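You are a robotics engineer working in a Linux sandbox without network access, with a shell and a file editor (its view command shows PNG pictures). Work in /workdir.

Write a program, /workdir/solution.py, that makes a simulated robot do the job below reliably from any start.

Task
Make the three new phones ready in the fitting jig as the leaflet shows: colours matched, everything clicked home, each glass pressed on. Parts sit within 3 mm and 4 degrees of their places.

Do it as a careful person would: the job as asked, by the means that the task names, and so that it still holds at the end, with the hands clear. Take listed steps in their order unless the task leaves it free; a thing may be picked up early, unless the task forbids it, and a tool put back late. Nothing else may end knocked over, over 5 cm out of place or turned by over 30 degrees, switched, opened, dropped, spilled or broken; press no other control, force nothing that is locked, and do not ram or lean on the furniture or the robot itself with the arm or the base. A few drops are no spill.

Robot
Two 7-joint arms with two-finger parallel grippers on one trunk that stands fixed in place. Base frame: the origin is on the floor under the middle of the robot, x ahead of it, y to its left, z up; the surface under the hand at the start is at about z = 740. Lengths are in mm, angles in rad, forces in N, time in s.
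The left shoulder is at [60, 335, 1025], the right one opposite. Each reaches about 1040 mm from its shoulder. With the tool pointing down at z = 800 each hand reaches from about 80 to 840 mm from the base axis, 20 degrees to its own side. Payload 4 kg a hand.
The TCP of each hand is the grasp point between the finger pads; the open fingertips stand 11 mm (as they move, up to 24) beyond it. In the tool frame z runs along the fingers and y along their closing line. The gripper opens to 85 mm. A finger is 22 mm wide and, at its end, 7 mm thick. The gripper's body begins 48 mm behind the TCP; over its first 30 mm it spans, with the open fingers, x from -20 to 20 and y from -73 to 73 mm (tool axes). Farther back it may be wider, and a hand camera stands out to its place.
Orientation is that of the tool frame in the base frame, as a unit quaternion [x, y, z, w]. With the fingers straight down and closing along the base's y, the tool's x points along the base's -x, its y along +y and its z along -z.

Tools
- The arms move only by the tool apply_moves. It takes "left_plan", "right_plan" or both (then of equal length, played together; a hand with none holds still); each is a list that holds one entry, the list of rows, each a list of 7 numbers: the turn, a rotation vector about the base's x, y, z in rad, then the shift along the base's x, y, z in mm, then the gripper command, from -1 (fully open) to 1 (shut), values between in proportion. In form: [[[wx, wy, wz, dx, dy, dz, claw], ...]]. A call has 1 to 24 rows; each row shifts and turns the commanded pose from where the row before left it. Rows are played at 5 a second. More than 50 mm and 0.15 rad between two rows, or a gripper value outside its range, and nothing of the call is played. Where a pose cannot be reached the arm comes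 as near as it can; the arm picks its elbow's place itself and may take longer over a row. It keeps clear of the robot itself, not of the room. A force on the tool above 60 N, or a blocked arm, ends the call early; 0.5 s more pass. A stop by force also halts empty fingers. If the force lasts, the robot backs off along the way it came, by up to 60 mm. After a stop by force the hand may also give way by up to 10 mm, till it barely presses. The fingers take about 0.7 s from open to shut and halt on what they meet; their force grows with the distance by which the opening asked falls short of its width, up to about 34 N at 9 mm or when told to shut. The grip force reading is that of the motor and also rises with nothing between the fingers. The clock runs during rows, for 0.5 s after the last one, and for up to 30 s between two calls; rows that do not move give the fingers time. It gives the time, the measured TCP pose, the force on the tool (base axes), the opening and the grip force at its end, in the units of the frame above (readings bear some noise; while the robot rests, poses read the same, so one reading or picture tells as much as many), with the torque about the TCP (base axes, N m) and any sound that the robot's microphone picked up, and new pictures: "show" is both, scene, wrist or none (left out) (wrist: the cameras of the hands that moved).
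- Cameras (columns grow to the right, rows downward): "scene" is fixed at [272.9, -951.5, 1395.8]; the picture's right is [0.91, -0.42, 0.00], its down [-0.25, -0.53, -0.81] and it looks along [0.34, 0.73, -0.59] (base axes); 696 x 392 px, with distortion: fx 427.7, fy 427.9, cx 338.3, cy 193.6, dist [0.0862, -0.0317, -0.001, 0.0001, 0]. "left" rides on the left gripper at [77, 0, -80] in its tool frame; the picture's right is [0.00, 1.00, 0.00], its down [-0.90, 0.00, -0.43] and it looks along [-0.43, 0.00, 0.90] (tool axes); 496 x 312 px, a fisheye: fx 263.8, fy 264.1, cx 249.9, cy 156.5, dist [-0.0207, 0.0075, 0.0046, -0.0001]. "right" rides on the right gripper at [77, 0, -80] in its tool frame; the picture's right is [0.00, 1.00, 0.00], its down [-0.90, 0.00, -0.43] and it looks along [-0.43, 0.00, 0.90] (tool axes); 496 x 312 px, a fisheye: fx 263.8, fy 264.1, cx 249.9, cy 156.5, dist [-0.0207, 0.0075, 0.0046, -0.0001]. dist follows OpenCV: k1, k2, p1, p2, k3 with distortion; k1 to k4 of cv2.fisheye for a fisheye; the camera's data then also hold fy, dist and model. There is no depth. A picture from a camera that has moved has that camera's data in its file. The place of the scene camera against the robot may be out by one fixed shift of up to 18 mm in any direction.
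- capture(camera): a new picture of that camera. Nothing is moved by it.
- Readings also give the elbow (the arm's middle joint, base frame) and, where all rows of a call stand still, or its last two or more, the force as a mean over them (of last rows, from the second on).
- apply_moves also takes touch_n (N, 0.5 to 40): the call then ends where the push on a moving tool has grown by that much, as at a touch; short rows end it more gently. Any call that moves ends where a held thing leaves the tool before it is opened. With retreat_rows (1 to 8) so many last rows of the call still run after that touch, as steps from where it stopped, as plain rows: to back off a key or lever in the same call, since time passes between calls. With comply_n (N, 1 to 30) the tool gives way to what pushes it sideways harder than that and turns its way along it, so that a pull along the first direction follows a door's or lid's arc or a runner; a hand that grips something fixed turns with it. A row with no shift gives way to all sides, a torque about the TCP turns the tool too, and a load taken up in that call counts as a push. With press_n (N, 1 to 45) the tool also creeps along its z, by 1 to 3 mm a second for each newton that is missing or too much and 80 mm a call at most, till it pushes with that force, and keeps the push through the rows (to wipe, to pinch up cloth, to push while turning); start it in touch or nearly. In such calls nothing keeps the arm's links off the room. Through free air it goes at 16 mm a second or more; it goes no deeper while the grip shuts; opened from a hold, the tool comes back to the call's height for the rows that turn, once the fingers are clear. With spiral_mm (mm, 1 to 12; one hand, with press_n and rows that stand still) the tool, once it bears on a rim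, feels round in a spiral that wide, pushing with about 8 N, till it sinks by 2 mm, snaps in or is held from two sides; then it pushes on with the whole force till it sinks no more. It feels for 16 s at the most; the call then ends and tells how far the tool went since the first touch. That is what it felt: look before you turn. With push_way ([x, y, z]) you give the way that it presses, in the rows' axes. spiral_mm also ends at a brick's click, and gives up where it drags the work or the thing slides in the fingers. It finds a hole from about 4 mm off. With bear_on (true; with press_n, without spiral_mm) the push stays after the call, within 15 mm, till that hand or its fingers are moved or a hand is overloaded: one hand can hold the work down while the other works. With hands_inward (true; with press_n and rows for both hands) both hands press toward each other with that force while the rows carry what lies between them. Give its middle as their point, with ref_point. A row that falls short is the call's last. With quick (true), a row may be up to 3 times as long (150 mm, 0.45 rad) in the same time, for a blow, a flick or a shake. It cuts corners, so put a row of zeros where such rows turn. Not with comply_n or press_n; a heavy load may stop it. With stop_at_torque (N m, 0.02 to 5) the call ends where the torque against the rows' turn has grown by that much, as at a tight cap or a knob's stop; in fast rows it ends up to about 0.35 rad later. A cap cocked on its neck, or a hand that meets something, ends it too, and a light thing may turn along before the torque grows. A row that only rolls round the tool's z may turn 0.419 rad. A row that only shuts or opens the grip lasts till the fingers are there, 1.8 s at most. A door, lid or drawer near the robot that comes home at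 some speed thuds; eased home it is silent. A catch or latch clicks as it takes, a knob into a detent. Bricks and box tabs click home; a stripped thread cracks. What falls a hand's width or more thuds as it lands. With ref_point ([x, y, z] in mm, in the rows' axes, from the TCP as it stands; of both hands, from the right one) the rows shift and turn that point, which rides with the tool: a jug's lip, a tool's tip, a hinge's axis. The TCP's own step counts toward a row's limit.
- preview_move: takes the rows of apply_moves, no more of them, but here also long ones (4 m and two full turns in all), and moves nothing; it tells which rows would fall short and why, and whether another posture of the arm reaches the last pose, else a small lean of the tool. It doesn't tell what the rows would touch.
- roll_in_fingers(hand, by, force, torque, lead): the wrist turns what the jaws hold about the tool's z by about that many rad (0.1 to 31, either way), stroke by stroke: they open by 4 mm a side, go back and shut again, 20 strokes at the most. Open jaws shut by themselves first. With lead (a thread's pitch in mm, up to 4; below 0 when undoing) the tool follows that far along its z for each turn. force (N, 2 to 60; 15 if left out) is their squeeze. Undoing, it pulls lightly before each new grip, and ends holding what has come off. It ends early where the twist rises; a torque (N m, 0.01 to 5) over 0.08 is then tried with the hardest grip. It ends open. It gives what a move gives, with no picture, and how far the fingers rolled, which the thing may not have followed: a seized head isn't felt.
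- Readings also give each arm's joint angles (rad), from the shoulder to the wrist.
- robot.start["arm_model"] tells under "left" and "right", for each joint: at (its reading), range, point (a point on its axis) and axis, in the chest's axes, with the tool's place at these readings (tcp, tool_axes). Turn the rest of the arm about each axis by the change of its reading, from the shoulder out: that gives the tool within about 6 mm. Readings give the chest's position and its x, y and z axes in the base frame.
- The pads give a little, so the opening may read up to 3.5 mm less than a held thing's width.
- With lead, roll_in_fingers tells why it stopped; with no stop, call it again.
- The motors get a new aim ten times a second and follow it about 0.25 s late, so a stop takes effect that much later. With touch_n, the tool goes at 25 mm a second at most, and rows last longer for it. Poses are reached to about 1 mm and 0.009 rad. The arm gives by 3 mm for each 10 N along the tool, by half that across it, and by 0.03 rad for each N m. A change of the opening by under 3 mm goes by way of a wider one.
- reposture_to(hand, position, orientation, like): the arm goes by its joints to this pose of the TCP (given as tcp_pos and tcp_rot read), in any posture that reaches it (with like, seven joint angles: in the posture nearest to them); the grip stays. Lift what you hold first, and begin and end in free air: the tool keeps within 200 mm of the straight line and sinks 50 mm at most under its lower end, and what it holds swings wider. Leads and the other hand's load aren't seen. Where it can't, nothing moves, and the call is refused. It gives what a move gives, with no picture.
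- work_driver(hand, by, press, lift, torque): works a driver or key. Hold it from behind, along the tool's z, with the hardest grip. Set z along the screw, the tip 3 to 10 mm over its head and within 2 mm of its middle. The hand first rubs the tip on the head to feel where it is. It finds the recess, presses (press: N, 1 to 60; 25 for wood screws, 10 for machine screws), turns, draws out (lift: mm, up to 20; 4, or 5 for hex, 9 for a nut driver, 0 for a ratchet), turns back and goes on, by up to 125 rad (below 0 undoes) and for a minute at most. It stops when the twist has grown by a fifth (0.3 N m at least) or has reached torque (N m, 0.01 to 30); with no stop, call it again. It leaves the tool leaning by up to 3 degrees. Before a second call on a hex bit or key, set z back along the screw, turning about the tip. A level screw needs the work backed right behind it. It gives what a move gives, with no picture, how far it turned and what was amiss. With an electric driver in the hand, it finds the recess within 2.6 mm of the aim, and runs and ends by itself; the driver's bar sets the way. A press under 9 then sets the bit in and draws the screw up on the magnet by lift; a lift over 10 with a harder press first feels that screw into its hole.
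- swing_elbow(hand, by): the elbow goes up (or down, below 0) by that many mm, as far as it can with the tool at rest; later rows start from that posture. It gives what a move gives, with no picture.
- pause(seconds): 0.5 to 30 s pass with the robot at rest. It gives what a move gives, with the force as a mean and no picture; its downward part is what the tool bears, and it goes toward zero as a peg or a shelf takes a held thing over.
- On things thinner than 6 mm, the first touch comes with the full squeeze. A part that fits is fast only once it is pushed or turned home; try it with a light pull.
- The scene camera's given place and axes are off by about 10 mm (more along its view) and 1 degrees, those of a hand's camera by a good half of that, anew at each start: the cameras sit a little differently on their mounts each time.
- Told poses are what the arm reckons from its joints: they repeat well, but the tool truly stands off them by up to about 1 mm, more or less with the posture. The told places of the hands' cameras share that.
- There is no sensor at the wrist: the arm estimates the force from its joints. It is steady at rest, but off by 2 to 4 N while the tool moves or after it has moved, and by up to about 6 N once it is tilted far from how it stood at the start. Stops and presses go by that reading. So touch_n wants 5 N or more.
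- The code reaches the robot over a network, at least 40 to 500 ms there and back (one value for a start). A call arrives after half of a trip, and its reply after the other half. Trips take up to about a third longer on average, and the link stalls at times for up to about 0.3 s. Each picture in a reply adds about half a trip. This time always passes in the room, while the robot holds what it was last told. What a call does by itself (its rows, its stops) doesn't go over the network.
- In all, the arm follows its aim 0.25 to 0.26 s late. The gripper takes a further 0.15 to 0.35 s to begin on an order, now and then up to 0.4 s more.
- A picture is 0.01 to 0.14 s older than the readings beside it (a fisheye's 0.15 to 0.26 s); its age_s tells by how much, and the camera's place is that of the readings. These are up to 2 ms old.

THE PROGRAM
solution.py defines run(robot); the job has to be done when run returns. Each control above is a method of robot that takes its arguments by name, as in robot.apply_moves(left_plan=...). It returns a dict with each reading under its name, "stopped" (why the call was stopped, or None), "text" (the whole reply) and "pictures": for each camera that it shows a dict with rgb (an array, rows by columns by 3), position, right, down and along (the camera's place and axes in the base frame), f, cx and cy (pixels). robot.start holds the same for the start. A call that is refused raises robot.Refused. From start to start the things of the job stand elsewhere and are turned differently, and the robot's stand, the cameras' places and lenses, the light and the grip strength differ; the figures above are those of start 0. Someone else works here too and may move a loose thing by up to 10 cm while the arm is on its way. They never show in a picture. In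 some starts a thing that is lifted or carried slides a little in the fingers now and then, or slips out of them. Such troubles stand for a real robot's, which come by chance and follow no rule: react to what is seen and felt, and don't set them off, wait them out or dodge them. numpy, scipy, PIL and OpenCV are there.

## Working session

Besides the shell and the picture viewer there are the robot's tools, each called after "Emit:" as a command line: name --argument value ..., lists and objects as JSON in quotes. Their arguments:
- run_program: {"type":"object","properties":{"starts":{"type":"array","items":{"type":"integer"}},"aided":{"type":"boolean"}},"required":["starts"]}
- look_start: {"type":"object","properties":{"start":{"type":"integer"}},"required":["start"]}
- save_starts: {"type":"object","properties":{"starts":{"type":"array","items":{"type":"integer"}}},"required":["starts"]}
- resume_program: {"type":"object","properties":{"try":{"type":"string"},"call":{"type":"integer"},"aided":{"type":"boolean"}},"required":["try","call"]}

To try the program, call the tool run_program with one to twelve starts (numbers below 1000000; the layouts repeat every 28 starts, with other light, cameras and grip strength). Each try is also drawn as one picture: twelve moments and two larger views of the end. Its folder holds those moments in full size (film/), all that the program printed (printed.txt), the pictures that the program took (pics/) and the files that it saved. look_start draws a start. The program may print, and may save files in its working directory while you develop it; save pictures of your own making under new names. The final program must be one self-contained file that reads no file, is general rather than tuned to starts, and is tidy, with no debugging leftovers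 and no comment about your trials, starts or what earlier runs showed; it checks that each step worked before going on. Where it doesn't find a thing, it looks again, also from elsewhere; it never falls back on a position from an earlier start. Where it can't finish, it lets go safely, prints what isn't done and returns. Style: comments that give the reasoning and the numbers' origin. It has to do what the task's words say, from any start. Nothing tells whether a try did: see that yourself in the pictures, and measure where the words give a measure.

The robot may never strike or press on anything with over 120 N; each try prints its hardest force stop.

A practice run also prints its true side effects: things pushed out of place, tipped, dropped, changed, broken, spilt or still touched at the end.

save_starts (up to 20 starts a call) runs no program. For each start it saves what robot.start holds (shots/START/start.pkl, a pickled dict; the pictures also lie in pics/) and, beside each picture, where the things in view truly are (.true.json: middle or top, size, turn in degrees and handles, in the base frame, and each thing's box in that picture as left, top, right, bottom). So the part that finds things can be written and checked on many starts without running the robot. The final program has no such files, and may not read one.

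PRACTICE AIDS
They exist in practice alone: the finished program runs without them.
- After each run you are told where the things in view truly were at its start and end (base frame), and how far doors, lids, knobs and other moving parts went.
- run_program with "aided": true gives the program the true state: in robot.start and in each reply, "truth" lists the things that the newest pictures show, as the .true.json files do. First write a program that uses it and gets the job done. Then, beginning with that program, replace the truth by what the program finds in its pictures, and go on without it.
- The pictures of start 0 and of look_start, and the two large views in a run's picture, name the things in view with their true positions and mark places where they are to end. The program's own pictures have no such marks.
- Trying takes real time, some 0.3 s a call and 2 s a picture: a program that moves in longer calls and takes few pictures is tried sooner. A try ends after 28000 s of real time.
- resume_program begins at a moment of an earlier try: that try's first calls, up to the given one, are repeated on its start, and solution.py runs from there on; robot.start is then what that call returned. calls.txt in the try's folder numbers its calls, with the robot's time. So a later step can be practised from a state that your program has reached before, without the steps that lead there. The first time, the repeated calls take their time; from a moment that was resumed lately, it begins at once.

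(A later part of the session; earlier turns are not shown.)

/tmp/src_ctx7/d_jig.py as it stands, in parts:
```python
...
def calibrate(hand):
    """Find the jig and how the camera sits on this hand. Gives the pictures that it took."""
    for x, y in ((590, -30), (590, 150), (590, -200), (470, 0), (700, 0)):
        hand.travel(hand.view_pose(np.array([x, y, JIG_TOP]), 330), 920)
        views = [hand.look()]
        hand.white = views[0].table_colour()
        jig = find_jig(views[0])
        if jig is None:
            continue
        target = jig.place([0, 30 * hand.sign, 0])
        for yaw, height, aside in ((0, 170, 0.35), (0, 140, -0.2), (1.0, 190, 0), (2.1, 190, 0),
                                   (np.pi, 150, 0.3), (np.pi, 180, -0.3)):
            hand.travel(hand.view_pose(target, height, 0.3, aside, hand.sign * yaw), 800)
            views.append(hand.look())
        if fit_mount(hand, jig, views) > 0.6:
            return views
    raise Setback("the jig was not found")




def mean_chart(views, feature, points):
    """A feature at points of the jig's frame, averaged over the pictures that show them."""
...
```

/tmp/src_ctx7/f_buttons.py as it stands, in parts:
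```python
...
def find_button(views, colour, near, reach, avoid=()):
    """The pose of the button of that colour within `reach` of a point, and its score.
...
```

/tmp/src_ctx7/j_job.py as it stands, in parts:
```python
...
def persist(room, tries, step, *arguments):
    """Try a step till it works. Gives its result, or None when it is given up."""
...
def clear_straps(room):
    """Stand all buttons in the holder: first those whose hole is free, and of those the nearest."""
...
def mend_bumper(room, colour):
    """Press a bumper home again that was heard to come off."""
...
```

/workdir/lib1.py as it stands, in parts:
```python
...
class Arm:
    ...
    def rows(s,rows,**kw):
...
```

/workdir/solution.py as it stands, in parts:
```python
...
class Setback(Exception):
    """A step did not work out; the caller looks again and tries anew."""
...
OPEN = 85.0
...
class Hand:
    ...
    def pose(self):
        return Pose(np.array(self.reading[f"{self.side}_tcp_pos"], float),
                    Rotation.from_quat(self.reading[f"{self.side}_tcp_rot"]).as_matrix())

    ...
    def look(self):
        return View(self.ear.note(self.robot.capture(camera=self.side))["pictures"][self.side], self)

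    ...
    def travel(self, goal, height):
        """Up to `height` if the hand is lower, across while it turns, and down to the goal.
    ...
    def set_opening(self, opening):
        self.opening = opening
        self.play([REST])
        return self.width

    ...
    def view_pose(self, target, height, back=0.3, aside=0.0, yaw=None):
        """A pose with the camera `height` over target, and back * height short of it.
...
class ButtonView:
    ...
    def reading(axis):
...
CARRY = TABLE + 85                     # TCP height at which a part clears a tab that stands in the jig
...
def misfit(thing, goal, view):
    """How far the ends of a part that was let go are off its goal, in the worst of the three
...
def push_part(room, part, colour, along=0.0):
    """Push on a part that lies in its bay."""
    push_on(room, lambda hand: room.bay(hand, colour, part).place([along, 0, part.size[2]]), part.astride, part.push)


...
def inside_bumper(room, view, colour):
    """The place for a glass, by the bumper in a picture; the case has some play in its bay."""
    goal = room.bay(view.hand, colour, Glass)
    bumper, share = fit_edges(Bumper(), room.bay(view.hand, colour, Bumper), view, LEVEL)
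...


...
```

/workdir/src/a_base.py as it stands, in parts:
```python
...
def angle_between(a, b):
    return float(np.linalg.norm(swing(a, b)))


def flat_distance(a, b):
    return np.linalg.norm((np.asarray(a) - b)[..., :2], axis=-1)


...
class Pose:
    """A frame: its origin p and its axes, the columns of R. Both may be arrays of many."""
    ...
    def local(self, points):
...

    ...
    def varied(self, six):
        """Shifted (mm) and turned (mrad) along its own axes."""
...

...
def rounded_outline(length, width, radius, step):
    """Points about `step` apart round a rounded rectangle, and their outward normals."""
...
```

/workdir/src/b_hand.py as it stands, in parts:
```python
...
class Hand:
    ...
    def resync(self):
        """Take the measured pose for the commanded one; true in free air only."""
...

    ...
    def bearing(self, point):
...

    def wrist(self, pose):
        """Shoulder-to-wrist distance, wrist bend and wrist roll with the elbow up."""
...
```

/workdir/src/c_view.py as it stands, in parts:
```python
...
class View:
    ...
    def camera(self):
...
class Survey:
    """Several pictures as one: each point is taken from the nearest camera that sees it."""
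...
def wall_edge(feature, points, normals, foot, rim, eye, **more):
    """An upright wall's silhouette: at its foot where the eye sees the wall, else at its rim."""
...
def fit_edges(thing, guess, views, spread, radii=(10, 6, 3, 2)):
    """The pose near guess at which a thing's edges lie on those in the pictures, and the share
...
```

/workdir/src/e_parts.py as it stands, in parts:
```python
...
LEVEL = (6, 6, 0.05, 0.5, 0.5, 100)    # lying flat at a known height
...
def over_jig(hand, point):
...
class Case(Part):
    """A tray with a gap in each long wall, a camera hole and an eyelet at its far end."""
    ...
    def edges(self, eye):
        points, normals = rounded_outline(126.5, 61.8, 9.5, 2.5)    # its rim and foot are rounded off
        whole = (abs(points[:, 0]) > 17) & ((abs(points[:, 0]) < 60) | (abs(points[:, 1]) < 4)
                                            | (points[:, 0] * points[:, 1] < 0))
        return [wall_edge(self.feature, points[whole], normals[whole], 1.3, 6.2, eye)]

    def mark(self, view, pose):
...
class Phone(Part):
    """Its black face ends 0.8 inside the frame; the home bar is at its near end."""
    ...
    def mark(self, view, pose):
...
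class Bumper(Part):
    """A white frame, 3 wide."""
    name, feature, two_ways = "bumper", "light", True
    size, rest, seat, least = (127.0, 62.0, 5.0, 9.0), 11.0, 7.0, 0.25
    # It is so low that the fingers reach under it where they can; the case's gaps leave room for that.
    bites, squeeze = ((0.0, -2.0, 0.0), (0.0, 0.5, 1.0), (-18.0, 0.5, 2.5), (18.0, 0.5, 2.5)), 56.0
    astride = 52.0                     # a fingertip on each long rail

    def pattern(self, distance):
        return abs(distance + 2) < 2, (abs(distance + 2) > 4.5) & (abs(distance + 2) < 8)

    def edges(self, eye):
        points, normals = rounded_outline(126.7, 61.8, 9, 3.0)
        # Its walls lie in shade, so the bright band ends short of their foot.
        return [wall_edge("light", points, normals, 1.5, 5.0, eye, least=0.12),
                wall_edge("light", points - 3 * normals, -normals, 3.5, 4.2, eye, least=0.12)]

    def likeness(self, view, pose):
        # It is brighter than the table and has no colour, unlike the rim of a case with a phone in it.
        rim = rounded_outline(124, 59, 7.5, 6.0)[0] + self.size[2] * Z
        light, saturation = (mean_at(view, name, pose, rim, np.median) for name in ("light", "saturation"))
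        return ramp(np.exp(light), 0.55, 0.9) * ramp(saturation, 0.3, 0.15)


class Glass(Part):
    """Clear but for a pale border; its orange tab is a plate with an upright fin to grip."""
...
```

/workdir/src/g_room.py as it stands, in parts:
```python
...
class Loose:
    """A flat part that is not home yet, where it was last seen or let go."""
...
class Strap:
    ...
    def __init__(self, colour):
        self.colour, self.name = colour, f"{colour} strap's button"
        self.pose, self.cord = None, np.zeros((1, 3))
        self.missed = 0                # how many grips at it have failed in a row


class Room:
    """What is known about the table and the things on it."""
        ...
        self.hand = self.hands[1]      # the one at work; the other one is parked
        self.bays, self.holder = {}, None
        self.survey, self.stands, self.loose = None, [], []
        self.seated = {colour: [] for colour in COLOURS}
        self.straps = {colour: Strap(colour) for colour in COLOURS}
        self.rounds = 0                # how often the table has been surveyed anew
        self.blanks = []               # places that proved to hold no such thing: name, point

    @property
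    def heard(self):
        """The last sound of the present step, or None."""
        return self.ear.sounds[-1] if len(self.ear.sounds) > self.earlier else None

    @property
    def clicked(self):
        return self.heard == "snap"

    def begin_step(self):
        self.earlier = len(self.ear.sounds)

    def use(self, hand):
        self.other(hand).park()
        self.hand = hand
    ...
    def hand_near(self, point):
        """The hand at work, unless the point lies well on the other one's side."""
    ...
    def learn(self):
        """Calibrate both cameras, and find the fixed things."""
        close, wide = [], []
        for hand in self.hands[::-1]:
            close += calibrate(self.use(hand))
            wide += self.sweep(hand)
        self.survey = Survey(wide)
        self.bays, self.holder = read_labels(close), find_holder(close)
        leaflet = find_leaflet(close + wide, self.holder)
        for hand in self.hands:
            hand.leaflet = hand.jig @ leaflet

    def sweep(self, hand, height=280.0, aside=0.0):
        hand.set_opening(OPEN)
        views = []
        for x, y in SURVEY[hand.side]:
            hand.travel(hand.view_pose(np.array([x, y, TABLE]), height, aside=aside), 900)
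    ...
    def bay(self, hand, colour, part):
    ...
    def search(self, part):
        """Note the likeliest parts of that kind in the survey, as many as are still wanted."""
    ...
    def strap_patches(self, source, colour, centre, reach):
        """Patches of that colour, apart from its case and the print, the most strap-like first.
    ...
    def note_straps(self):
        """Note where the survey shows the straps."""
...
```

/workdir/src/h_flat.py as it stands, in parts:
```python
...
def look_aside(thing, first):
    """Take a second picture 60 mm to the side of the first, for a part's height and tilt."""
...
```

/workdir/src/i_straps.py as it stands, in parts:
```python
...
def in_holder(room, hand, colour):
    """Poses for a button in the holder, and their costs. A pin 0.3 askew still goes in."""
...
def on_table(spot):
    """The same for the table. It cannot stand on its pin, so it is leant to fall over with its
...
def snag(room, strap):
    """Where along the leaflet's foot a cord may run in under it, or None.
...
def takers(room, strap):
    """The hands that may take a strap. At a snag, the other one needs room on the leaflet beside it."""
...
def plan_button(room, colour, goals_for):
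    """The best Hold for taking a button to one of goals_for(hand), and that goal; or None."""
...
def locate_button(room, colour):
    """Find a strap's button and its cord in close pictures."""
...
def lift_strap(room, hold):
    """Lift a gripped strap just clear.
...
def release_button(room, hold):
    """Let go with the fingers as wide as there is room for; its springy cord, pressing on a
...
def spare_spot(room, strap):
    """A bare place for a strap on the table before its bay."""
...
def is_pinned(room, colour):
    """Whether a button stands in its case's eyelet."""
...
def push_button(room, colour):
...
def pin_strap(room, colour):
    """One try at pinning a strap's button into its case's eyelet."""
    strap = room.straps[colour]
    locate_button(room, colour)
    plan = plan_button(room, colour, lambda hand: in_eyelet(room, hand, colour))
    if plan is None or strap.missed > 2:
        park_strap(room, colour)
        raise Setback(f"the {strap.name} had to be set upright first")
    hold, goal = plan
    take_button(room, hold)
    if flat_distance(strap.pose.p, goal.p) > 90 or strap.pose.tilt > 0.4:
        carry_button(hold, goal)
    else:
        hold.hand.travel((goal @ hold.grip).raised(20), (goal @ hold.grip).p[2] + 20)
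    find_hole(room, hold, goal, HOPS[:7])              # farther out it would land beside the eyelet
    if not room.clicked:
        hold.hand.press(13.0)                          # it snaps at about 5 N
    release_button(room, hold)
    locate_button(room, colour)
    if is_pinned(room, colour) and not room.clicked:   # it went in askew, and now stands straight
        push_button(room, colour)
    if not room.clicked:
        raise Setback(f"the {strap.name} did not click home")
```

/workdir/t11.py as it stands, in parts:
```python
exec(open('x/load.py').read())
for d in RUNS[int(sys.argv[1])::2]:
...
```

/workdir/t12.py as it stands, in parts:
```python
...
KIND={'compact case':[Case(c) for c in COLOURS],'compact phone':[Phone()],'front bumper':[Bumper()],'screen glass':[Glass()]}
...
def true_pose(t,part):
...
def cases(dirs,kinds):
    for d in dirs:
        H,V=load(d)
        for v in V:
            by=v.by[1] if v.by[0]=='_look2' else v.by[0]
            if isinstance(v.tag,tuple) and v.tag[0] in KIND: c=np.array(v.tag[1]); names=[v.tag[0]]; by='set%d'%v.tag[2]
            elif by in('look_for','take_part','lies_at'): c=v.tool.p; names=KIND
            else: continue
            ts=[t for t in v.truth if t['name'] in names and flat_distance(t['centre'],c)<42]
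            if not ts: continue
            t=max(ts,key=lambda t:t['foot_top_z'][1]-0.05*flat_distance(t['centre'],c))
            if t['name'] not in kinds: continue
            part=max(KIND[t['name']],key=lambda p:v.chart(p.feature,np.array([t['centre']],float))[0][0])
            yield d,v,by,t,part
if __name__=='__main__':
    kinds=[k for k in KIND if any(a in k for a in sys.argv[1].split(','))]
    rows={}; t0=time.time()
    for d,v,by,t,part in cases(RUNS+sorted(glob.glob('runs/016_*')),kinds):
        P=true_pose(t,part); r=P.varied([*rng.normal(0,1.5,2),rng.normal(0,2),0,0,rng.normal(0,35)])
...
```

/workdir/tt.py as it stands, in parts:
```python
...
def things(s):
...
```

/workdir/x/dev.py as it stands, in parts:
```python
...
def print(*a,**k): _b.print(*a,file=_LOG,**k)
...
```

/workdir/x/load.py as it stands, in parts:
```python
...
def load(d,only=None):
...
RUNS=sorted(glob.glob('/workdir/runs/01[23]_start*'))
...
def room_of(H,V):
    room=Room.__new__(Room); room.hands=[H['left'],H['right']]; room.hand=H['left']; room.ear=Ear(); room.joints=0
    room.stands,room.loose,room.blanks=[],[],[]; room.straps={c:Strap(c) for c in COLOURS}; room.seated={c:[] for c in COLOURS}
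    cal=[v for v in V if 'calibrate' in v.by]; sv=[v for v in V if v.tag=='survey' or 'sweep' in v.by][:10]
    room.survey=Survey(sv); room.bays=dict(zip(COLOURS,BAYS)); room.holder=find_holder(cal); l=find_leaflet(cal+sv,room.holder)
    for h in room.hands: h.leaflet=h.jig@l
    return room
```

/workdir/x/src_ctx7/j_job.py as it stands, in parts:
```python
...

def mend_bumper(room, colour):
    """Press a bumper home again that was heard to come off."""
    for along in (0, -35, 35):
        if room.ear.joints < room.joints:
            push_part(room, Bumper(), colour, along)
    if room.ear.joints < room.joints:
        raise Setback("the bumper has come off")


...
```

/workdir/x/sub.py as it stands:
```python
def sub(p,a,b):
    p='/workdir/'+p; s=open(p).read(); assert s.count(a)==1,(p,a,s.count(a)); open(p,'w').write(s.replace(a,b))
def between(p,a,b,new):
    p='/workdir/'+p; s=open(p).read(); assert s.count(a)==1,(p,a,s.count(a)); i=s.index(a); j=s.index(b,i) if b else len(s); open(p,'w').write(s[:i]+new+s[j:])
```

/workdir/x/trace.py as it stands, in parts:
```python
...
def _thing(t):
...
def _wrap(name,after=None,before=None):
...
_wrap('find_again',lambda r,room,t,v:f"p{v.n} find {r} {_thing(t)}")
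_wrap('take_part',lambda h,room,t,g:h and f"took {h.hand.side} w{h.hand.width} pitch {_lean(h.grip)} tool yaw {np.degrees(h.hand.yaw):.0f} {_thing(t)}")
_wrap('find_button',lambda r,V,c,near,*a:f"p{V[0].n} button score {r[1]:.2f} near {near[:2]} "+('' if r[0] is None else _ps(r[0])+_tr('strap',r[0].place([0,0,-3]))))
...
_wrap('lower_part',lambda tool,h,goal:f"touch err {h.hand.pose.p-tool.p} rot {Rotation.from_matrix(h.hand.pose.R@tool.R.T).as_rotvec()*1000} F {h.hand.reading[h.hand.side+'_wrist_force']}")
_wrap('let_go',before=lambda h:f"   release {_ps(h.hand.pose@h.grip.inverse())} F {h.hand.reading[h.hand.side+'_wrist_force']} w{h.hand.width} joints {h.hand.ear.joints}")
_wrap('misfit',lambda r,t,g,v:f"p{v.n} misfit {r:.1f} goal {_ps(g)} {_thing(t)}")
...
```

```bash
cd /workdir && python3 - <<'E'
exec(open('x/sub.py').read())
between('src/j_job.py','def mend_bumper(room',None,'''def mend_joints(room, colour):
    """While something that was heard to come off is still off, press that bay's joints home again."""
    strap = room.straps[colour]
    for along in (0, -35, 35):
        if room.joint_lost and len(room.seated[colour]) > 2:
            push_part(room, Bumper(), colour, along)
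    if room.joint_lost and strap.pinned:
        locate_button(room, colour)
        if is_pinned(room, colour):
            push_button(room, colour)
        else:
            strap.pinned = False


def review_glass(room, colour):
    """See that a glass still lies inside its bumper; if two pictures deny it, it counts as loose again."""
    hand = room.hand_near(room.bay(room.hand, colour, Glass).p)
    thing = Loose(Glass(), room.bay(hand, colour, Glass))
    hand.set_opening(OPEN)
    for height, back in ((150, 0.45), (170, 0.2)):
        hand.travel(hand.view_pose(room.bay(hand, colour, Glass).p, height, back), CARRY)
        view = hand.look()
        if misfit(thing, inside_bumper(room, view, colour), view) < 3:
            return
    room.seated[colour].pop()
    room.loose.append(thing)


def assemble(room):
    """Those of the leaflet's steps that are not done yet, in their order, each for all three bays."""
    for level, colour in product(range(4), COLOURS):
        if len(room.seated[colour]) == level:
            room.begin_step()
            persist(room, 8, fit_part, parts_for(colour)[level], colour)
            persist(room, 2, mend_joints, colour)
    for colour in COLOURS:
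        if room.seated[colour] and not room.straps[colour].pinned:
            room.begin_step()
            persist(room, 8, pin_strap, colour)


def faults(room):
    """What is not done, as far as pictures and sounds have told."""
    found = [f"the {part.name} of the {colour} bay is not fitted"
             for colour in COLOURS for part in parts_for(colour)[len(room.seated[colour]):]]
    found += [f"the {strap.name} is not pinned" for strap in room.straps.values() if not strap.pinned]
    return found + ["a part was heard to come off, and did not click home again"] * room.joint_lost


def run(robot):
    room = Room(robot)
    if persist(room, 3, Room.learn):
        clear_straps(room)
        for _ in range(2):             # the second round makes good what the review finds
            assemble(room)
            for colour in COLOURS:
                persist(room, 2, mend_joints, colour)
                if len(room.seated[colour]) == 4:
                    persist(room, 2, review_glass, colour)
            if not faults(room):
                break
    persist(room, 3, Room.withdraw)
    for fault in faults(room):
        print(f"Not done: {fault}.")
    if not faults(room):
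        print("All three phones are ready.")
''')
P='src/g_room.py'
sub(P,'''        self.missed = 0                # how many grips at it have failed in a row
''','''        self.missed = 0                # how many grips at it have failed in a row
        self.pinned = False
''')
sub(P,'''    def begin_step(self):''','''    @property
    def joint_lost(self):
        """Whether fewer joints hold, by the ear's count, than the finished steps have made."""
        return self.ear.joints < (sum(part.snaps for parts in self.seated.values() for part in parts)
                                  + sum(strap.pinned for strap in self.straps.values()))

    def begin_step(self):''')
sub(P,'''"""Calibrate both cameras, and find the fixed things."""''','''"""Calibrate both cameras, find the fixed things, and note where the loose ones lie."""''')
sub(P,'''            hand.leaflet = hand.jig @ leaflet
''','''            hand.leaflet = hand.jig @ leaflet
        # Bumpers before phones, as their stand, seen through them, is dark and has a phone's shape.
        for part in (*map(Case, COLOURS), Bumper(), Phone(), Glass()):
            self.search(part)
        self.note_straps()
''')
sub('src/i_straps.py','''        raise Setback(f"the {strap.name} did not click home")''','''        raise Setback(f"the {strap.name} did not click home")
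    strap.pinned = True''')
s=open('src/e_parts.py').read().rstrip('\n')+'''


def parts_for(colour):
    """What goes into a bay, in the leaflet's order."""
    return Case(colour), Phone(), Bumper(), Glass()
'''
open('src/e_parts.py','w').write(s)
sub('src/d_jig.py','''    raise Setback("the jig was not found")




def mean''','''    raise Setback("the jig was not found")


def mean''')
sub('x/load.py',"room.joints=0","room.earlier=0; room.rounds=0")
sub('x/trace.py',"_wrap('take_part'","_wrap('look_aside',lambda r,t,v:f\"stereo {_thing(t)}\")\n_wrap('steady_leaflet',lambda r,h,y:f\"steady {h.side} {h.pose.p} F {h.reading[h.side+'_wrist_force']}\")\n_wrap('take_part'")
sub('x/trace.py',"w{h.hand.width} joints","w{h.hand.width}->{h.opening} joints")
E
cat build.py; python3 build.py x/dev.py x/trace.py; python3 -m pyflakes solution.py 2>/dev/null | head; sed -n 1,30p t11.py
```

```text
import sys,glob
src=''.join(open(f).read() for f in sorted(glob.glob('/workdir/src/[a-z]_*.py')))
for extra in sys.argv[1:]: src+='\n\n'+open(extra).read()
open('/workdir/solution.py','w').write(src.rstrip('\n')+'\n')
exec(open('x/load.py').read())
for d in RUNS[int(sys.argv[1])::2]:
    H,V=load(d); room=room_of(H,V)
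    for part in [Case(c) for c in COLOURS]+[Phone(),Bumper(),Glass()]: room.search(part)
    room.note_straps(); out=[]
    t0=time.time()
    for th in room.loose:
        if not th.part.two_ways and abs(th.pose.yaw)>1.57: th.pose=th.pose.reversed()
        r=[]
        for c in ([th.part.feature] if 'case' in th.part.name else COLOURS):
            h=plan_part(room,th,lambda hand:room.bay(hand,c,th.part))
            r.append('--' if h is None else h.hand.side[0]+'%d'%np.degrees(angle_between(h.grip.R[:,2],-Z))+('r' if abs(h.tool.R[2,1]-th.pose.R[2,1])>0.05 else ''))
        out.append(th.part.name[-5:][0]+':'+','.join(r)+('*' if any(th.overlaps(o) for o in room.loose if o is not th) else ''))
    print(d[-2:],H['left'].jig.p[:2].round(),' '.join(out),'%.1fs'%(time.time()-t0))
    for i,v in enumerate(V):
        if isinstance(v.tag,tuple) and v.tag[0]=='button' and v.tag[2]==0:
            c=np.array(v.tag[1]); W=[V[i],V[i+1],V[i+2] if V[i+2].chart('pink',c[None]-10*X)[1][0] else V[i+3]]
            col=max(COLOURS,key=lambda k:sum(w.chart(k,c[None]+[0,0,2])[0][0] for w in V[i:i+4]))
            P,s=find_button(W,col,c,75,[t.pose.place(Case.EYELET-3*Z) for t in room.loose if t.part.feature==col]); room.straps[col].pose=P
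            t0=time.time(); plan=plan_button(room,col,lambda hand:in_holder(room,hand,col)); how='hole'
            if plan is None: how='table'; sp=room.free_spot(np.array([440,0,740.]),50,50,room.straps[col]); plan=plan_button(room,col,lambda hand:on_table(sp))
            lean=lambda p:np.degrees(angle_between(p.R[:,2],-Z))
            print('    ',col,'%.2f'%s,P.p.round(),'e%.0f'%flat_distance(P.p,c),'tilt %.0f'%np.degrees(P.tilt),hole_is_free(room,col),how,plan and '%s pick %.0f put %.0f tilt %.0f strap %.0f'%(plan[0].hand.side,lean(plan[0].tool),lean(plan[1]@plan[0].grip),np.degrees(plan[1].tilt),np.degrees(plan[1].yaw)),'%.0fs'%(time.time()-t0))
```

```bash
cd /workdir && python3 - <<'E'
exec(open('x/sub.py').read())
sub('src/j_job.py','''    for along in (0, -35, 35):
        if room.joint_lost and len(room.seated[colour]) > 2:
            push_part(room, Bumper(), colour, along)
''','''    for part, along in product([part for part in room.seated[colour] if part.snaps][-1:], (0, -35, 35)):
        if room.joint_lost:
            push_part(room, part, colour, along)
''')
E
sed -i 's/\[Phone(),Bumper(),Glass()\]/[Bumper(),Phone(),Glass()]/' t11.py t13.py; (python3 t13.py 0 'runs/01[23]_*' 'runs/021_*' > /tmp/a.txt 2>&1 &); python3 t13.py 1 'runs/01[23]_*' 'runs/021_*' > /tmp/b.txt 2>&1; sleep 15; cat /tmp/a.txt /tmp/b.txt | cut -c1-220
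```

```text
013_start29 12 [('glass', [4.0, -0.0, -8.0], -4)] [[(7, 616)], [(5, 1166)], [(5, 506)]] 53s
013_start32 12 [('glass', [6.0, 2.0, -11.0], -1)] [[], [(1, 1287)], [(3, 1089)]] 52s
013_start36 12 [] [[(3, 946)], [(2, 1199)], [(9, 836)]] 47s
013_start43 12 [] [[(3, 935)], [(6, 803)], [(9, 638)]] 55s
013_start46 12 [] [[(84, 253), (28, 209)], [(1, 1067)], [(5, 451)]] 46s
021_start57 12 [('glass', [4.0, -1.0, -8.0], -4)] [[(7, 418)], [(2, 1199)], [(5, 528), (65, 110)]] 51s
021_start60 12 [('glass', [5.0, 1.0, -8.0], -4)] [[], [(1, 1276)], [(6, 1111)]] 44s
021_start62 12 [] [[(1, 847)], [(6, 484)], [(5, 1122)]] 50s
021_start66 12 [('blue case', [-16.0, 1.0, 0.0], 1)] [[(5, 935)], [(3, 1067), (264, 121)], [(4, 308)]] 44s
021_start72 12 [('glass', [3.0, -2.0, -8.0], 4)] [[(2, 957)], [(1, 1221)], [(4, 1012)]] 35s
021_start74 12 [] [[(90, 264), (29, 242)], [(2, 1067)], [(5, 550)]] 31s
```

```bash
cd /workdir && sleep 5; cat /tmp/a.txt | cut -c1-220; (python3 t12.py bumper > /tmp/c.txt 2>&1 &); python3 t12.py case 2>&1 | tail -22; sleep 10; tail -22 /tmp/c.txt
```

```text
016_start29 56 ('t case', 'lies_at', 'jig', '') s 0.87 [ 2.7 -0.6  0.5] dy -0.2 tilt 0/0 [752.0, 759.0]
016_start29 60 ('t case', 'lies_at', 'jig', '') s 0.85 [ 3.1 -0.1 -0.4] dy 0.3 tilt 2/0 [752.0, 759.0]
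016_start35 45 ('t case', 'look_for', '', '') s 0.85 [ 2.3 -1.   0.5] dy 0.1 tilt 0/0 [740.0, 747.0]
016_start35 68 ('t case', 'lies_at', 'jig', '') s 0.87 [ 2.6  1.  -2.1] dy 0.2 tilt 1/0 [752.0, 759.0]
('t case', 'lies_at', 'jig', '') 17 med [ 0.88  1.45 -0.34  0.51  0.01] sd [0.06 1.09 0.61 0.88 0.24]
('t case', 'look_for', '', '') 26 med [ 0.94  0.37 -0.17  0.5   0.11] sd [0.07 1.   0.55 0.01 0.32]
('t case', 'set0', '', '') 22 med [ 0.94  0.24 -0.03  0.49  0.1 ] sd [0.04 0.83 0.47 0.01 0.33]
('t case', 'set1', '', '') 20 med [0.94 0.39 0.02 0.5  0.25] sd [0.05 0.64 0.45 0.01 0.37]
('t case', 'take_part', '', '') 26 med [ 0.89  0.22 -0.12  0.51  0.14] sd [0.06 0.67 0.48 0.27 0.3 ]
24s
```

```bash
cd /workdir && sleep 30; cat /tmp/a.txt | cut -c1-220; cat /tmp/c.txt; ps aux | grep t1[23] | head -3
```

```text
012_start28 12 [('glass', [-4.0, -1.0, 9.0], -1)] [[(2, 825)], [(3, 1199)], [(29, 693), (1, 121)]] 44s
013_start31 12 [('pink case', [6.0, -2.0, -5.0], 0)] [[(5, 979), (108, 220)], [(5, 1078)], [(2, 847)]] 50s
013_start34 12 [] [[(2, 847)], [(6, 495)], [(3, 1188)]] 50s
013_start38 12 [('blue case', [-14.0, 0.0, 0.0], 1), ('glass', [5.0, -1.0, -7.0], 2)] [[(4, 1001)], [(5, 1056), (265, 121)], [(2, 286)]] 43s
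013_start45 12 [] [[(2, 858)], [(2, 605)], [(8, 594)]] 51s
013_start47 12 [] [[(0, 649)], [(7, 561)], [(81, 352), (6, 319)]] 53s
021_start59 12 [] [[(2, 990)], [(3, 1089)], [(4, 869)]] 49s
021_start61 12 [('glass', [-0.0, 1.0, -2.0], -4)] [[(8, 759)], [(6, 1210)], [(3, 1122)]] 49s
021_start64 12 [('glass', [6.0, 2.0, -9.0], -1), ('glass', [3.0, 2.0, -10.0], -1)] [[(3, 979)], [(2, 1221)], [(10, 814)]] 48s
021_start68 12 [('glass', [4.0, 1.0, -4.0], -4)] [[(3, 935)], [(5, 1441)], [(3, 924)]] 38s
021_start73 12 [] [[(2, 913)], [(4, 572)], [(7, 528)]] 31s
021_start75 12 [] [[(2, 737)], [(4, 572)], [(59, 341), (4, 264)]] 46s
013_start47 40 ('bumper', 'set0', '', '') s 0.95 [ 0.2 -0.1 -3.3] dy 0.2 tilt 2/0 [751.0, 756.0]
016_start30 78 ('bumper', 'take_part', '', '') s 0.61 [-2.3  0.4 -0.5] dy -0.3 tilt 0/0 [751.0, 756.0]
016_start30 79 ('bumper', 'look_for', '', '') s 0.75 [-2.6  0.  -0.5] dy 0.3 tilt 0/0 [751.0, 756.0]
016_start30 80 ('bumper', 'take_part', '', '') s 0.63 [-2.4 -0.1 -0.5] dy 0.4 tilt 0/0 [751.0, 756.0]
('bumper', 'lies_at', 'jig', '') 16 med [ 0.75  0.05 -0.32 -0.52 -0.08] sd [0.04 0.81 0.63 0.01 0.25]
('bumper', 'look_for', '', '') 19 med [ 0.81 -0.68 -0.19 -0.51  0.01] sd [0.03 1.13 0.54 0.01 0.28]
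('bumper', 'set0', '', '') 11 med [ 0.85 -0.03 -0.19 -0.52  0.09] sd [0.04 0.59 0.62 0.79 0.29]
('bumper', 'set1', '', '') 11 med [ 0.73 -0.22 -0.14 -0.51  0.03] sd [0.04 0.73 0.66 0.02 0.29]
('bumper', 'take_part', '', '') 19 med [ 0.66 -0.89 -0.24 -0.49  0.01] sd [0.04 1.25 0.55 0.02 0.31]
46s
```

```bash
cd /workdir && cat > t21.py <<'E'
import sys
src=open('t12.py').read().split("if __name__")[0]; exec(src)
kind=sys.argv[1]
data=list(cases(RUNS+sorted(glob.glob('runs/016_*'))+sorted(glob.glob('runs/021_*'))[::2],[k for k in KIND if kind in k]))
def bump(a,b,c,d,e):
    def edges(self,eye):
        p,n=rounded_outline(126.7,61.8,9,3.0)
        return [wall_edge('light',p,n,a,b,eye,least=0.12),wall_edge('light',p-c*n,-n,d,e,eye,least=0.12)]
    Bumper.edges=edges
def case(L,W,a,b):
    def edges(self,eye):
        points,normals=rounded_outline(L,W,9.5,2.5)
        whole = (abs(points[:, 0]) > 17) & ((abs(points[:, 0]) < 60) | (abs(points[:, 1]) < 4) | (points[:, 0] * points[:, 1] < 0))
        return [wall_edge(self.feature,points[whole],normals[whole],a,b,eye)]
    Case.edges=edges
for par in {'bumper':[(0,5,3.4,0,5),(1.5,5,3,3.5,4.2),(0,5,3,3.5,4.5),(0,5,3,1.5,4.5),(0,5,2.8,0,4.5)],'case':[(126.3,61.5,0,7),(126.5,61.8,1.3,6.2),(126.5,61.8,1.3,6.8)]}[kind]:
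    {'bumper':bump,'case':case}[kind](*par); rows={}
    for d,v,by,t,part in data:
        if t['tilt']>0: continue
        P=true_pose(t,part); P.p[2]=t['foot_top_z'][0]
        if kind=='case' and part.mark(v,P.varied([15,0,0,0,0,3141]))>part.mark(v,P): P=P.varied([15,0,0,0,0,3141])
        pose,s=fit_edges(part,P,[v],LEVEL); sg=np.sign(P.R[:,0]@(P.p-v.camera.p)); e=P.local(pose.p)*sg
        rows.setdefault(by[:4].rstrip('01')+('J' if over_jig(v.hand,P.p) else ''),[]).append([s,*e[:2]])
    np.set_printoptions(precision=2); print(par)
    for k,a in sorted(rows.items()): a=np.array(a); print('   ',k,len(a),'med',np.median(a,0),'sd',a.std(0))
E
(python3 t21.py case > /tmp/c.txt 2>&1 &); python3 t21.py bumper; sleep 3; cat /tmp/c.txt
```

```text
(0, 5, 3.4, 0, 5)
    liesJ 16 med [ 0.9   0.04 -0.38] sd [0.01 0.75 0.62]
    look 36 med [0.89 0.95 0.01] sd [0.02 0.8  0.68]
    set 22 med [ 0.88  0.51 -0.13] sd [0.04 0.54 0.65]
    take 38 med [0.79 0.94 0.02] sd [0.05 0.76 0.66]
(1.5, 5, 3, 3.5, 4.2)
    liesJ 16 med [ 0.74  0.05 -0.32] sd [0.04 0.81 0.63]
    look 36 med [ 0.81  0.8  -0.05] sd [0.03 0.88 0.65]
    set 22 med [ 0.78  0.55 -0.07] sd [0.06 0.6  0.61]
    take 38 med [0.64 1.06 0.01] sd [0.05 0.86 0.68]
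(0, 5, 3, 3.5, 4.5)
    liesJ 16 med [ 0.74  0.13 -0.32] sd [0.04 0.81 0.63]
    look 36 med [ 0.81  0.85 -0.05] sd [0.03 0.87 0.65]
    set 22 med [ 0.78  0.59 -0.07] sd [0.06 0.59 0.62]
    take 38 med [0.66 1.08 0.01] sd [0.04 0.82 0.68]
(0, 5, 3, 1.5, 4.5)
    liesJ 16 med [ 0.91  0.3  -0.36] sd [0.02 0.76 0.63]
    look 36 med [ 0.86  1.08 -0.02] sd [0.04 0.83 0.67]
    set 22 med [ 0.86  0.62 -0.08] sd [0.07 0.59 0.62]
    take 38 med [0.73 1.34 0.02] sd [0.06 0.8  0.67]
(0, 5, 2.8, 0, 4.5)
    liesJ 16 med [ 0.85  0.46 -0.39] sd [0.03 0.76 0.63]
    look 36 med [ 0.86  1.09 -0.03] sd [0.04 0.85 0.67]
    set 22 med [ 0.85  0.68 -0.09] sd [0.05 0.58 0.63]
    take 38 med [0.79 1.27 0.02] sd [0.06 0.82 0.68]
(126.3, 61.5, 0, 7)
    liesJ 17 med [ 0.88  1.65 -0.39] sd [0.14 0.84 0.52]
    look 44 med [ 0.94  0.15 -0.19] sd [0.09 0.92 0.59]
    set 42 med [ 0.94 -0.11  0.12] sd [0.06 0.84 0.42]
    take 44 med [ 0.92  0.32 -0.13] sd [0.08 0.7  0.57]
(126.5, 61.8, 1.3, 6.2)
    liesJ 17 med [ 0.84  1.46 -0.4 ] sd [0.13 0.93 0.51]
    look 44 med [ 0.94 -0.01 -0.18] sd [0.08 0.99 0.58]
    set 42 med [0.94 0.   0.14] sd [0.05 0.82 0.42]
    take 44 med [ 0.88  0.02 -0.13] sd [0.08 0.63 0.56]
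(126.5, 61.8, 1.3, 6.8)
    liesJ 17 med [ 0.91  1.43 -0.41] sd [0.13 0.89 0.53]
    look 44 med [ 0.95 -0.02 -0.2 ] sd [0.08 0.94 0.6 ]
    set 42 med [ 0.91 -0.06  0.12] sd [0.08 0.83 0.43]
    take 44 med [ 0.94  0.02 -0.13] sd [0.08 0.64 0.58]
```

```bash
cd /workdir && sed -i "s/'bumper':\[.*\],'case'/'bumper':eval(sys.argv[2]),'case'/" t21.py; (python3 t21.py bumper "[(0,5,4,3.5,4.2),(0,5,3.8,2,5),(0,5,3.7,0,5),(0,5.5,3.8,2,5.5)]" > /tmp/c.txt 2>&1 &); python3 t21.py bumper "[(1.5,5,3.8,3.5,5),(0,5,3.9,3,5),(2,5.6,3.8,3,5.6),(0,6,3.7,1,6)]"; sleep 3; cat /tmp/c.txt
```

```text
(1.5, 5, 3.8, 3.5, 5)
    liesJ 16 med [ 0.98 -0.27 -0.38] sd [0.01 0.75 0.63]
    look 36 med [0.93 0.91 0.02] sd [0.03 0.8  0.68]
    set 22 med [ 0.92  0.46 -0.12] sd [0.05 0.54 0.65]
    take 38 med [0.88 0.97 0.01] sd [0.05 0.8  0.66]
(0, 5, 3.9, 3, 5)
    liesJ 16 med [ 0.99 -0.08 -0.38] sd [0.02 0.77 0.62]
    look 36 med [0.9  1.06 0.02] sd [0.03 0.79 0.67]
    set 22 med [ 0.88  0.59 -0.13] sd [0.05 0.54 0.65]
    take 38 med [0.84 1.18 0.01] sd [0.05 0.8  0.66]
(2, 5.6, 3.8, 3, 5.6)
    liesJ 16 med [ 0.98 -0.34 -0.38] sd [0.01 0.75 0.62]
    look 36 med [0.9  0.79 0.02] sd [0.03 0.77 0.67]
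    set 22 med [ 0.89  0.28 -0.11] sd [0.06 0.52 0.65]
    take 38 med [0.81 0.91 0.01] sd [0.04 0.77 0.65]
(0, 6, 3.7, 1, 6)
    liesJ 16 med [ 0.88 -0.16 -0.36] sd [0.02 0.75 0.62]
    look 36 med [0.84 0.73 0.02] sd [0.04 0.75 0.66]
    set 22 med [ 0.81  0.36 -0.11] sd [0.06 0.49 0.64]
    take 38 med [ 0.72  0.86 -0.  ] sd [0.07 0.76 0.65]
(0, 5, 4, 3.5, 4.2)
    liesJ 16 med [ 0.99 -0.15 -0.37] sd [0.01 0.77 0.62]
    look 36 med [0.92 1.03 0.02] sd [0.03 0.79 0.67]
    set 22 med [ 0.9   0.58 -0.13] sd [0.04 0.54 0.65]
    take 38 med [0.88 1.07 0.01] sd [0.05 0.79 0.66]
(0, 5, 3.8, 2, 5)
    liesJ 16 med [ 0.94 -0.01 -0.37] sd [0.03 0.77 0.62]
    look 36 med [0.87 1.01 0.02] sd [0.02 0.79 0.67]
    set 22 med [ 0.87  0.55 -0.12] sd [0.04 0.52 0.65]
    take 38 med [0.82 1.01 0.01] sd [0.04 0.77 0.66]
(0, 5, 3.7, 0, 5)
    liesJ 16 med [ 0.89 -0.04 -0.33] sd [0.01 0.76 0.62]
    look 36 med [0.87 0.93 0.01] sd [0.03 0.8  0.66]
    set 22 med [ 0.84  0.46 -0.12] sd [0.05 0.52 0.64]
    take 38 med [ 0.66  0.94 -0.02] sd [0.07 0.76 0.66]
(0, 5.5, 3.8, 2, 5.5)
    liesJ 16 med [ 0.93 -0.09 -0.37] sd [0.03 0.76 0.62]
    look 36 med [0.86 0.88 0.02] sd [0.03 0.77 0.67]
    set 22 med [ 0.84  0.44 -0.11] sd [0.05 0.51 0.64]
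    take 38 med [0.8  0.85 0.01] sd [0.05 0.77 0.65]
```

```bash
cd /workdir && python3 - <<'E'
exec(open('x/sub.py').read())
P='src/e_parts.py'
sub(P,'normals, 1.5, 5.0, eye','normals, 2.0, 5.0, eye')
sub(P,'points - 3 * normals, -normals, 3.5, 4.2,','points - 3.8 * normals, -normals, 3.5, 4.7,')
sub(P,'"""A white frame, 3 wide."""','"""A white frame, 3.8 wide."""')
sub(P,'1.3, 6.2, eye','1.3, 6.8, eye')
sub(P,'rounded_outline(124, 59, 7.5, 6.0)','rounded_outline(123, 58, 7.0, 6.0)')
E
grep -h END runs/021_*/log.txt; python3 t11.py 0 2>&1 | cut -c1-200 | head -14
```

```text
END t 1759.8 pics 210 wall 3227 cpu 204
END t 1584.0 pics 158 wall 3078 cpu 147
END t 1262.2 pics 133 wall 2453 cpu 126
END t 1133.4 pics 137 wall 2196 cpu 139
END t 1378.9 pics 163 wall 2743 cpu 150
END t 1152.5 pics 135 wall 2284 cpu 127
END t 1048.4 pics 121 wall 2104 cpu 118
END t 1168.8 pics 119 wall 2156 cpu 124
END t 1764.5 pics 164 wall 3045 cpu 206
END t 2058.3 pics 217 wall 3545 cpu 254
END t 1352.1 pics 153 wall 2576 cpu 152
END t 1698.4 pics 305 wall 3319 cpu 180
28 [ 572. -116.]  :l0  :l0  :r0 u:r0,r0,r0 u:r0,r0,r0 u:r0,r0,r0 p:l0,l0,l12 p:l0,l0,l12 p:l0,l0,l12 g:r8,r8,r8 g:r0,r0,r0 g:r0,r0,r0 2.4s
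     pink 0.55 [592. 189. 750.] e2 tilt 54 True hole right pick 15 put 37 tilt 8 strap -0 0s
     blue 0.54 [ 576. -294.  749.] e3 tilt 48 True hole right pick 33 put 15 tilt 0 strap 0 0s
     green 0.57 [ 482. -227.  758.] e1 tilt 4 True hole right pick 4 put 0 tilt 0 strap 0 0s
31 [572.  85.]  :l0  :l0  :l0 u:l0,l0,l0 u:r8,r0,r0 u:l4,l4,l4 p:l0,l0,l0 p:l0,l0,l0 p:l0,l0,l0 g:r8,r0,r0 g:r8,r0,r0 g:r8,r0,r0 2.2s
     blue 0.63 [436. 178. 747.] e3 tilt 85 True hole left pick 18 put 59 tilt 8 strap 75 0s
     pink 0.67 [769.  95. 755.] e0 tilt 3 True hole left pick 11 put 7 tilt 0 strap 0 0s
     green 0.55 [668.  -7. 754.] e1 tilt 14 True hole left pick 1 put 15 tilt 0 strap 0 0s
34 [572. -15.]  :l0  :l0  :l4 u:r0,r0,r0 u:r0,r0,r0 u:r0,r0,r0 p:l0,l0,l0 p:l0,l0,l0 p:l0,l0,l0 g:r0,r0,r0 g:r0,r0,r0 g:r0,r0,r0 2.1s
     green 0.54 [538. 225. 754.] e1 tilt 3 True hole left pick 13 put 15 tilt 0 strap 0 0s
     pink 0.58 [ 753. -135.  750.] e3 tilt 47 True hole left pick 33 put 10 tilt 8 strap 30 0s
     blue 0.63 [753. -70. 753.] e1 tilt 14 True hole right pick 14 put 7 tilt 0 strap 0 0s
38 [ 622. -115.]  :l0  :l0  :r4 u:r0,r0,r0 u:r0,r0,r0 u:r0,r0,r0 p:l8,l8,-- p:l4,l4,-- p:l4,l8,-- g:r20,r20,r20 g:r4,r4,r4 g:r0,r0,r0 3.2s
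     green 0.61 [530. 121. 751.] e2 tilt 49 True hole right pick 35 put 15 tilt 0 strap 0 0s
```

```bash
cd /workdir && for d in runs/021_*; do echo $d $(stat -c '%y' $d/p000.pkl | cut -c12-19) $(stat -c '%y' $d/log.txt | cut -c12-19); done; python3 build.py x/dev.py x/trace.py; python3 -c "
import ast,builtins,re
src=open('/workdir/solution.py').read(); ns={}
import os; os.chdir('/tmp'); exec(src,ns)
t=ast.parse(src)
names={n.id for n in ast.walk(t) if isinstance(n,ast.Name) and isinstance(n.ctx,ast.Load)}
bound={n.id for n in ast.walk(t) if isinstance(n,ast.Name) and isinstance(n.ctx,ast.Store)}|{a.arg for n in ast.walk(t) if isinstance(n,ast.arguments) for a in n.args+n.kwonlyargs+[x for x in (n.vararg,n.kwarg) if x]}|{n.name for n in ast.walk(t) if isinstance(n,(ast.FunctionDef,ast.ClassDef,ast.ExceptHandler))}
print(names-bound-set(ns)-set(dir(builtins)))"
```

```text
runs/021_start57 15:40:51 16:34:31
runs/021_start59 15:42:47 16:33:44
runs/021_start60 15:41:39 16:22:23
runs/021_start61 15:42:51 16:19:06
runs/021_start62 15:41:42 16:27:18
runs/021_start64 15:42:41 16:20:35
runs/021_start66 15:40:50 16:15:46
runs/021_start68 15:41:39 16:17:26
runs/021_start72 15:40:51 16:31:29
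runs/021_start73 15:42:40 16:41:34
runs/021_start74 15:41:02 16:23:39
runs/021_start75 15:41:44 16:36:55
{'_s'}
```

```bash
cd /workdir && cat > x/mock.py <<'E'
# a robot that echoes its commands, for catching slips of the pen offline
class Mock:
    Refused=type('Refused',(Exception,),{})
    def __init__(self,H,V): self.H,self.V=H,V; self.r={**H['left'].reading,'text':'','stopped':None}; self.pic=V[-1].picture; self.n=0
    def apply_moves(self,**k):
        for s in('left','right'):
            if s+'_plan' in k:
                p=np.array(self.r[s+'_tcp_pos'],float); R=Rotation.from_quat(self.r[s+'_tcp_rot'])
                for row in k[s+'_plan'][0]:
                    assert np.linalg.norm(row[:3])<=0.15 and np.linalg.norm(row[3:6])<=50,row
                    p=p+row[3:6]; R=Rotation.from_rotvec(row[:3])*R
                self.r={**self.r,s+'_tcp_pos':p,s+'_tcp_rot':R.as_quat(),s+'_gripper_width':(1-row[6])*42.5}
                h=self.H[s]; w=h.wrist(Pose(p,R.as_matrix()))
                q=list(self.r[s+'_joint angles']); q[6]=np.pi-h.sign*(h.yaw-h.bearing(p)); self.r[s+'_joint angles']=q
                print('   move',s,p,'lean %.2f yaw %.2f'%(angle_between(R.as_matrix()[:,2],-Z),h.yaw),'wrist',np.round(w,2).tolist(),{a:b for a,b in k.items() if 'plan' not in a})
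        return self.r
    def capture(self,camera): return {**self.r,'pictures':{camera:self.pic}}
def mocked(d):
    H,V=load(d); room=room_of(H,V); m=Mock(H,V)
    for h in room.hands: h.robot=m; h.reading=m.r; h.ear=room.ear; h.resync()
    return room,V,m
E
cat > t22.py <<'E'
exec(open('x/load.py').read()); exec(open('x/mock.py').read())
for d in ('runs/021_start75','runs/021_start57','runs/021_start62'):
    room,V,m=mocked(d); room.note_straps()
    print(d,'leaflet',room.hand.leaflet.p,[(c,snag(room,s),[h.side for h in takers(room,s)]) for c,s in room.straps.items()])
    for c,s in room.straps.items():
        if snag(room,s) is None: continue
        t=min((t for v in V[:24] for t in v.truth if t['name']=='strap button'),key=lambda t:flat_distance(s.cord,t['centre']).min())
        k=min((k for k in range(len(V)-2) if all('views_round' in v.by for v in V[k:k+3]) and flat_distance(V[k+2].camera.p,t['centre'])<45))
        s.pose,sc=find_button(V[k:k+3],c,np.array(t['centre'],float),75); print(c,t['centre'],s.pose.p,sc)
        s.cord=np.concatenate([s.pose.p[None],*(p for _,p in room.strap_patches(Survey(V[k:k+3]),c,s.pose.p,(100,100))[:2])]); print('snag',snag(room,s),room.hand.leaflet.local(s.cord)[:,0].max())
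        plan=plan_button(room,c,lambda hand:in_holder(room,hand,c)) or plan_button(room,c,lambda hand:on_table(spare_spot(room,s)))
        if plan is None: print('no plan'); continue
        h=room.use(plan[0].hand); h.travel(plan[0].tool,CARRY); lift_strap(room,plan[0]); release_button(room,plan[0]); print(plan[0].opening)
        break
room.seated['pink']=list(parts_for('pink')); m.pic=V[-1].picture
review_glass(room,'pink'); print(faults(room)); mend_joints(room,'pink')
room.search(Bumper()); th=room.loose[-1]; room.hand.reading=m.r; look_aside(th,room.hand.look())
E
python3 t22.py 2>&1 | cut -c1-200
```

```text
runs/021_start75 leaflet [846.6 -65.3 740. ] [('pink', None, ['left', 'right']), ('blue', -160.2927044595943, ['right']), ('green', None, ['left', 'right'])]
Traceback (most recent call last):
  File "/workdir/t22.py", line 8, in <module>
    k=min((k for k in range(len(V)-2) if all('views_round' in v.by for v in V[k:k+3]) and flat_distance(V[k+2].camera.p,t['centre'])<45))
ValueError: min() iterable argument is empty
```

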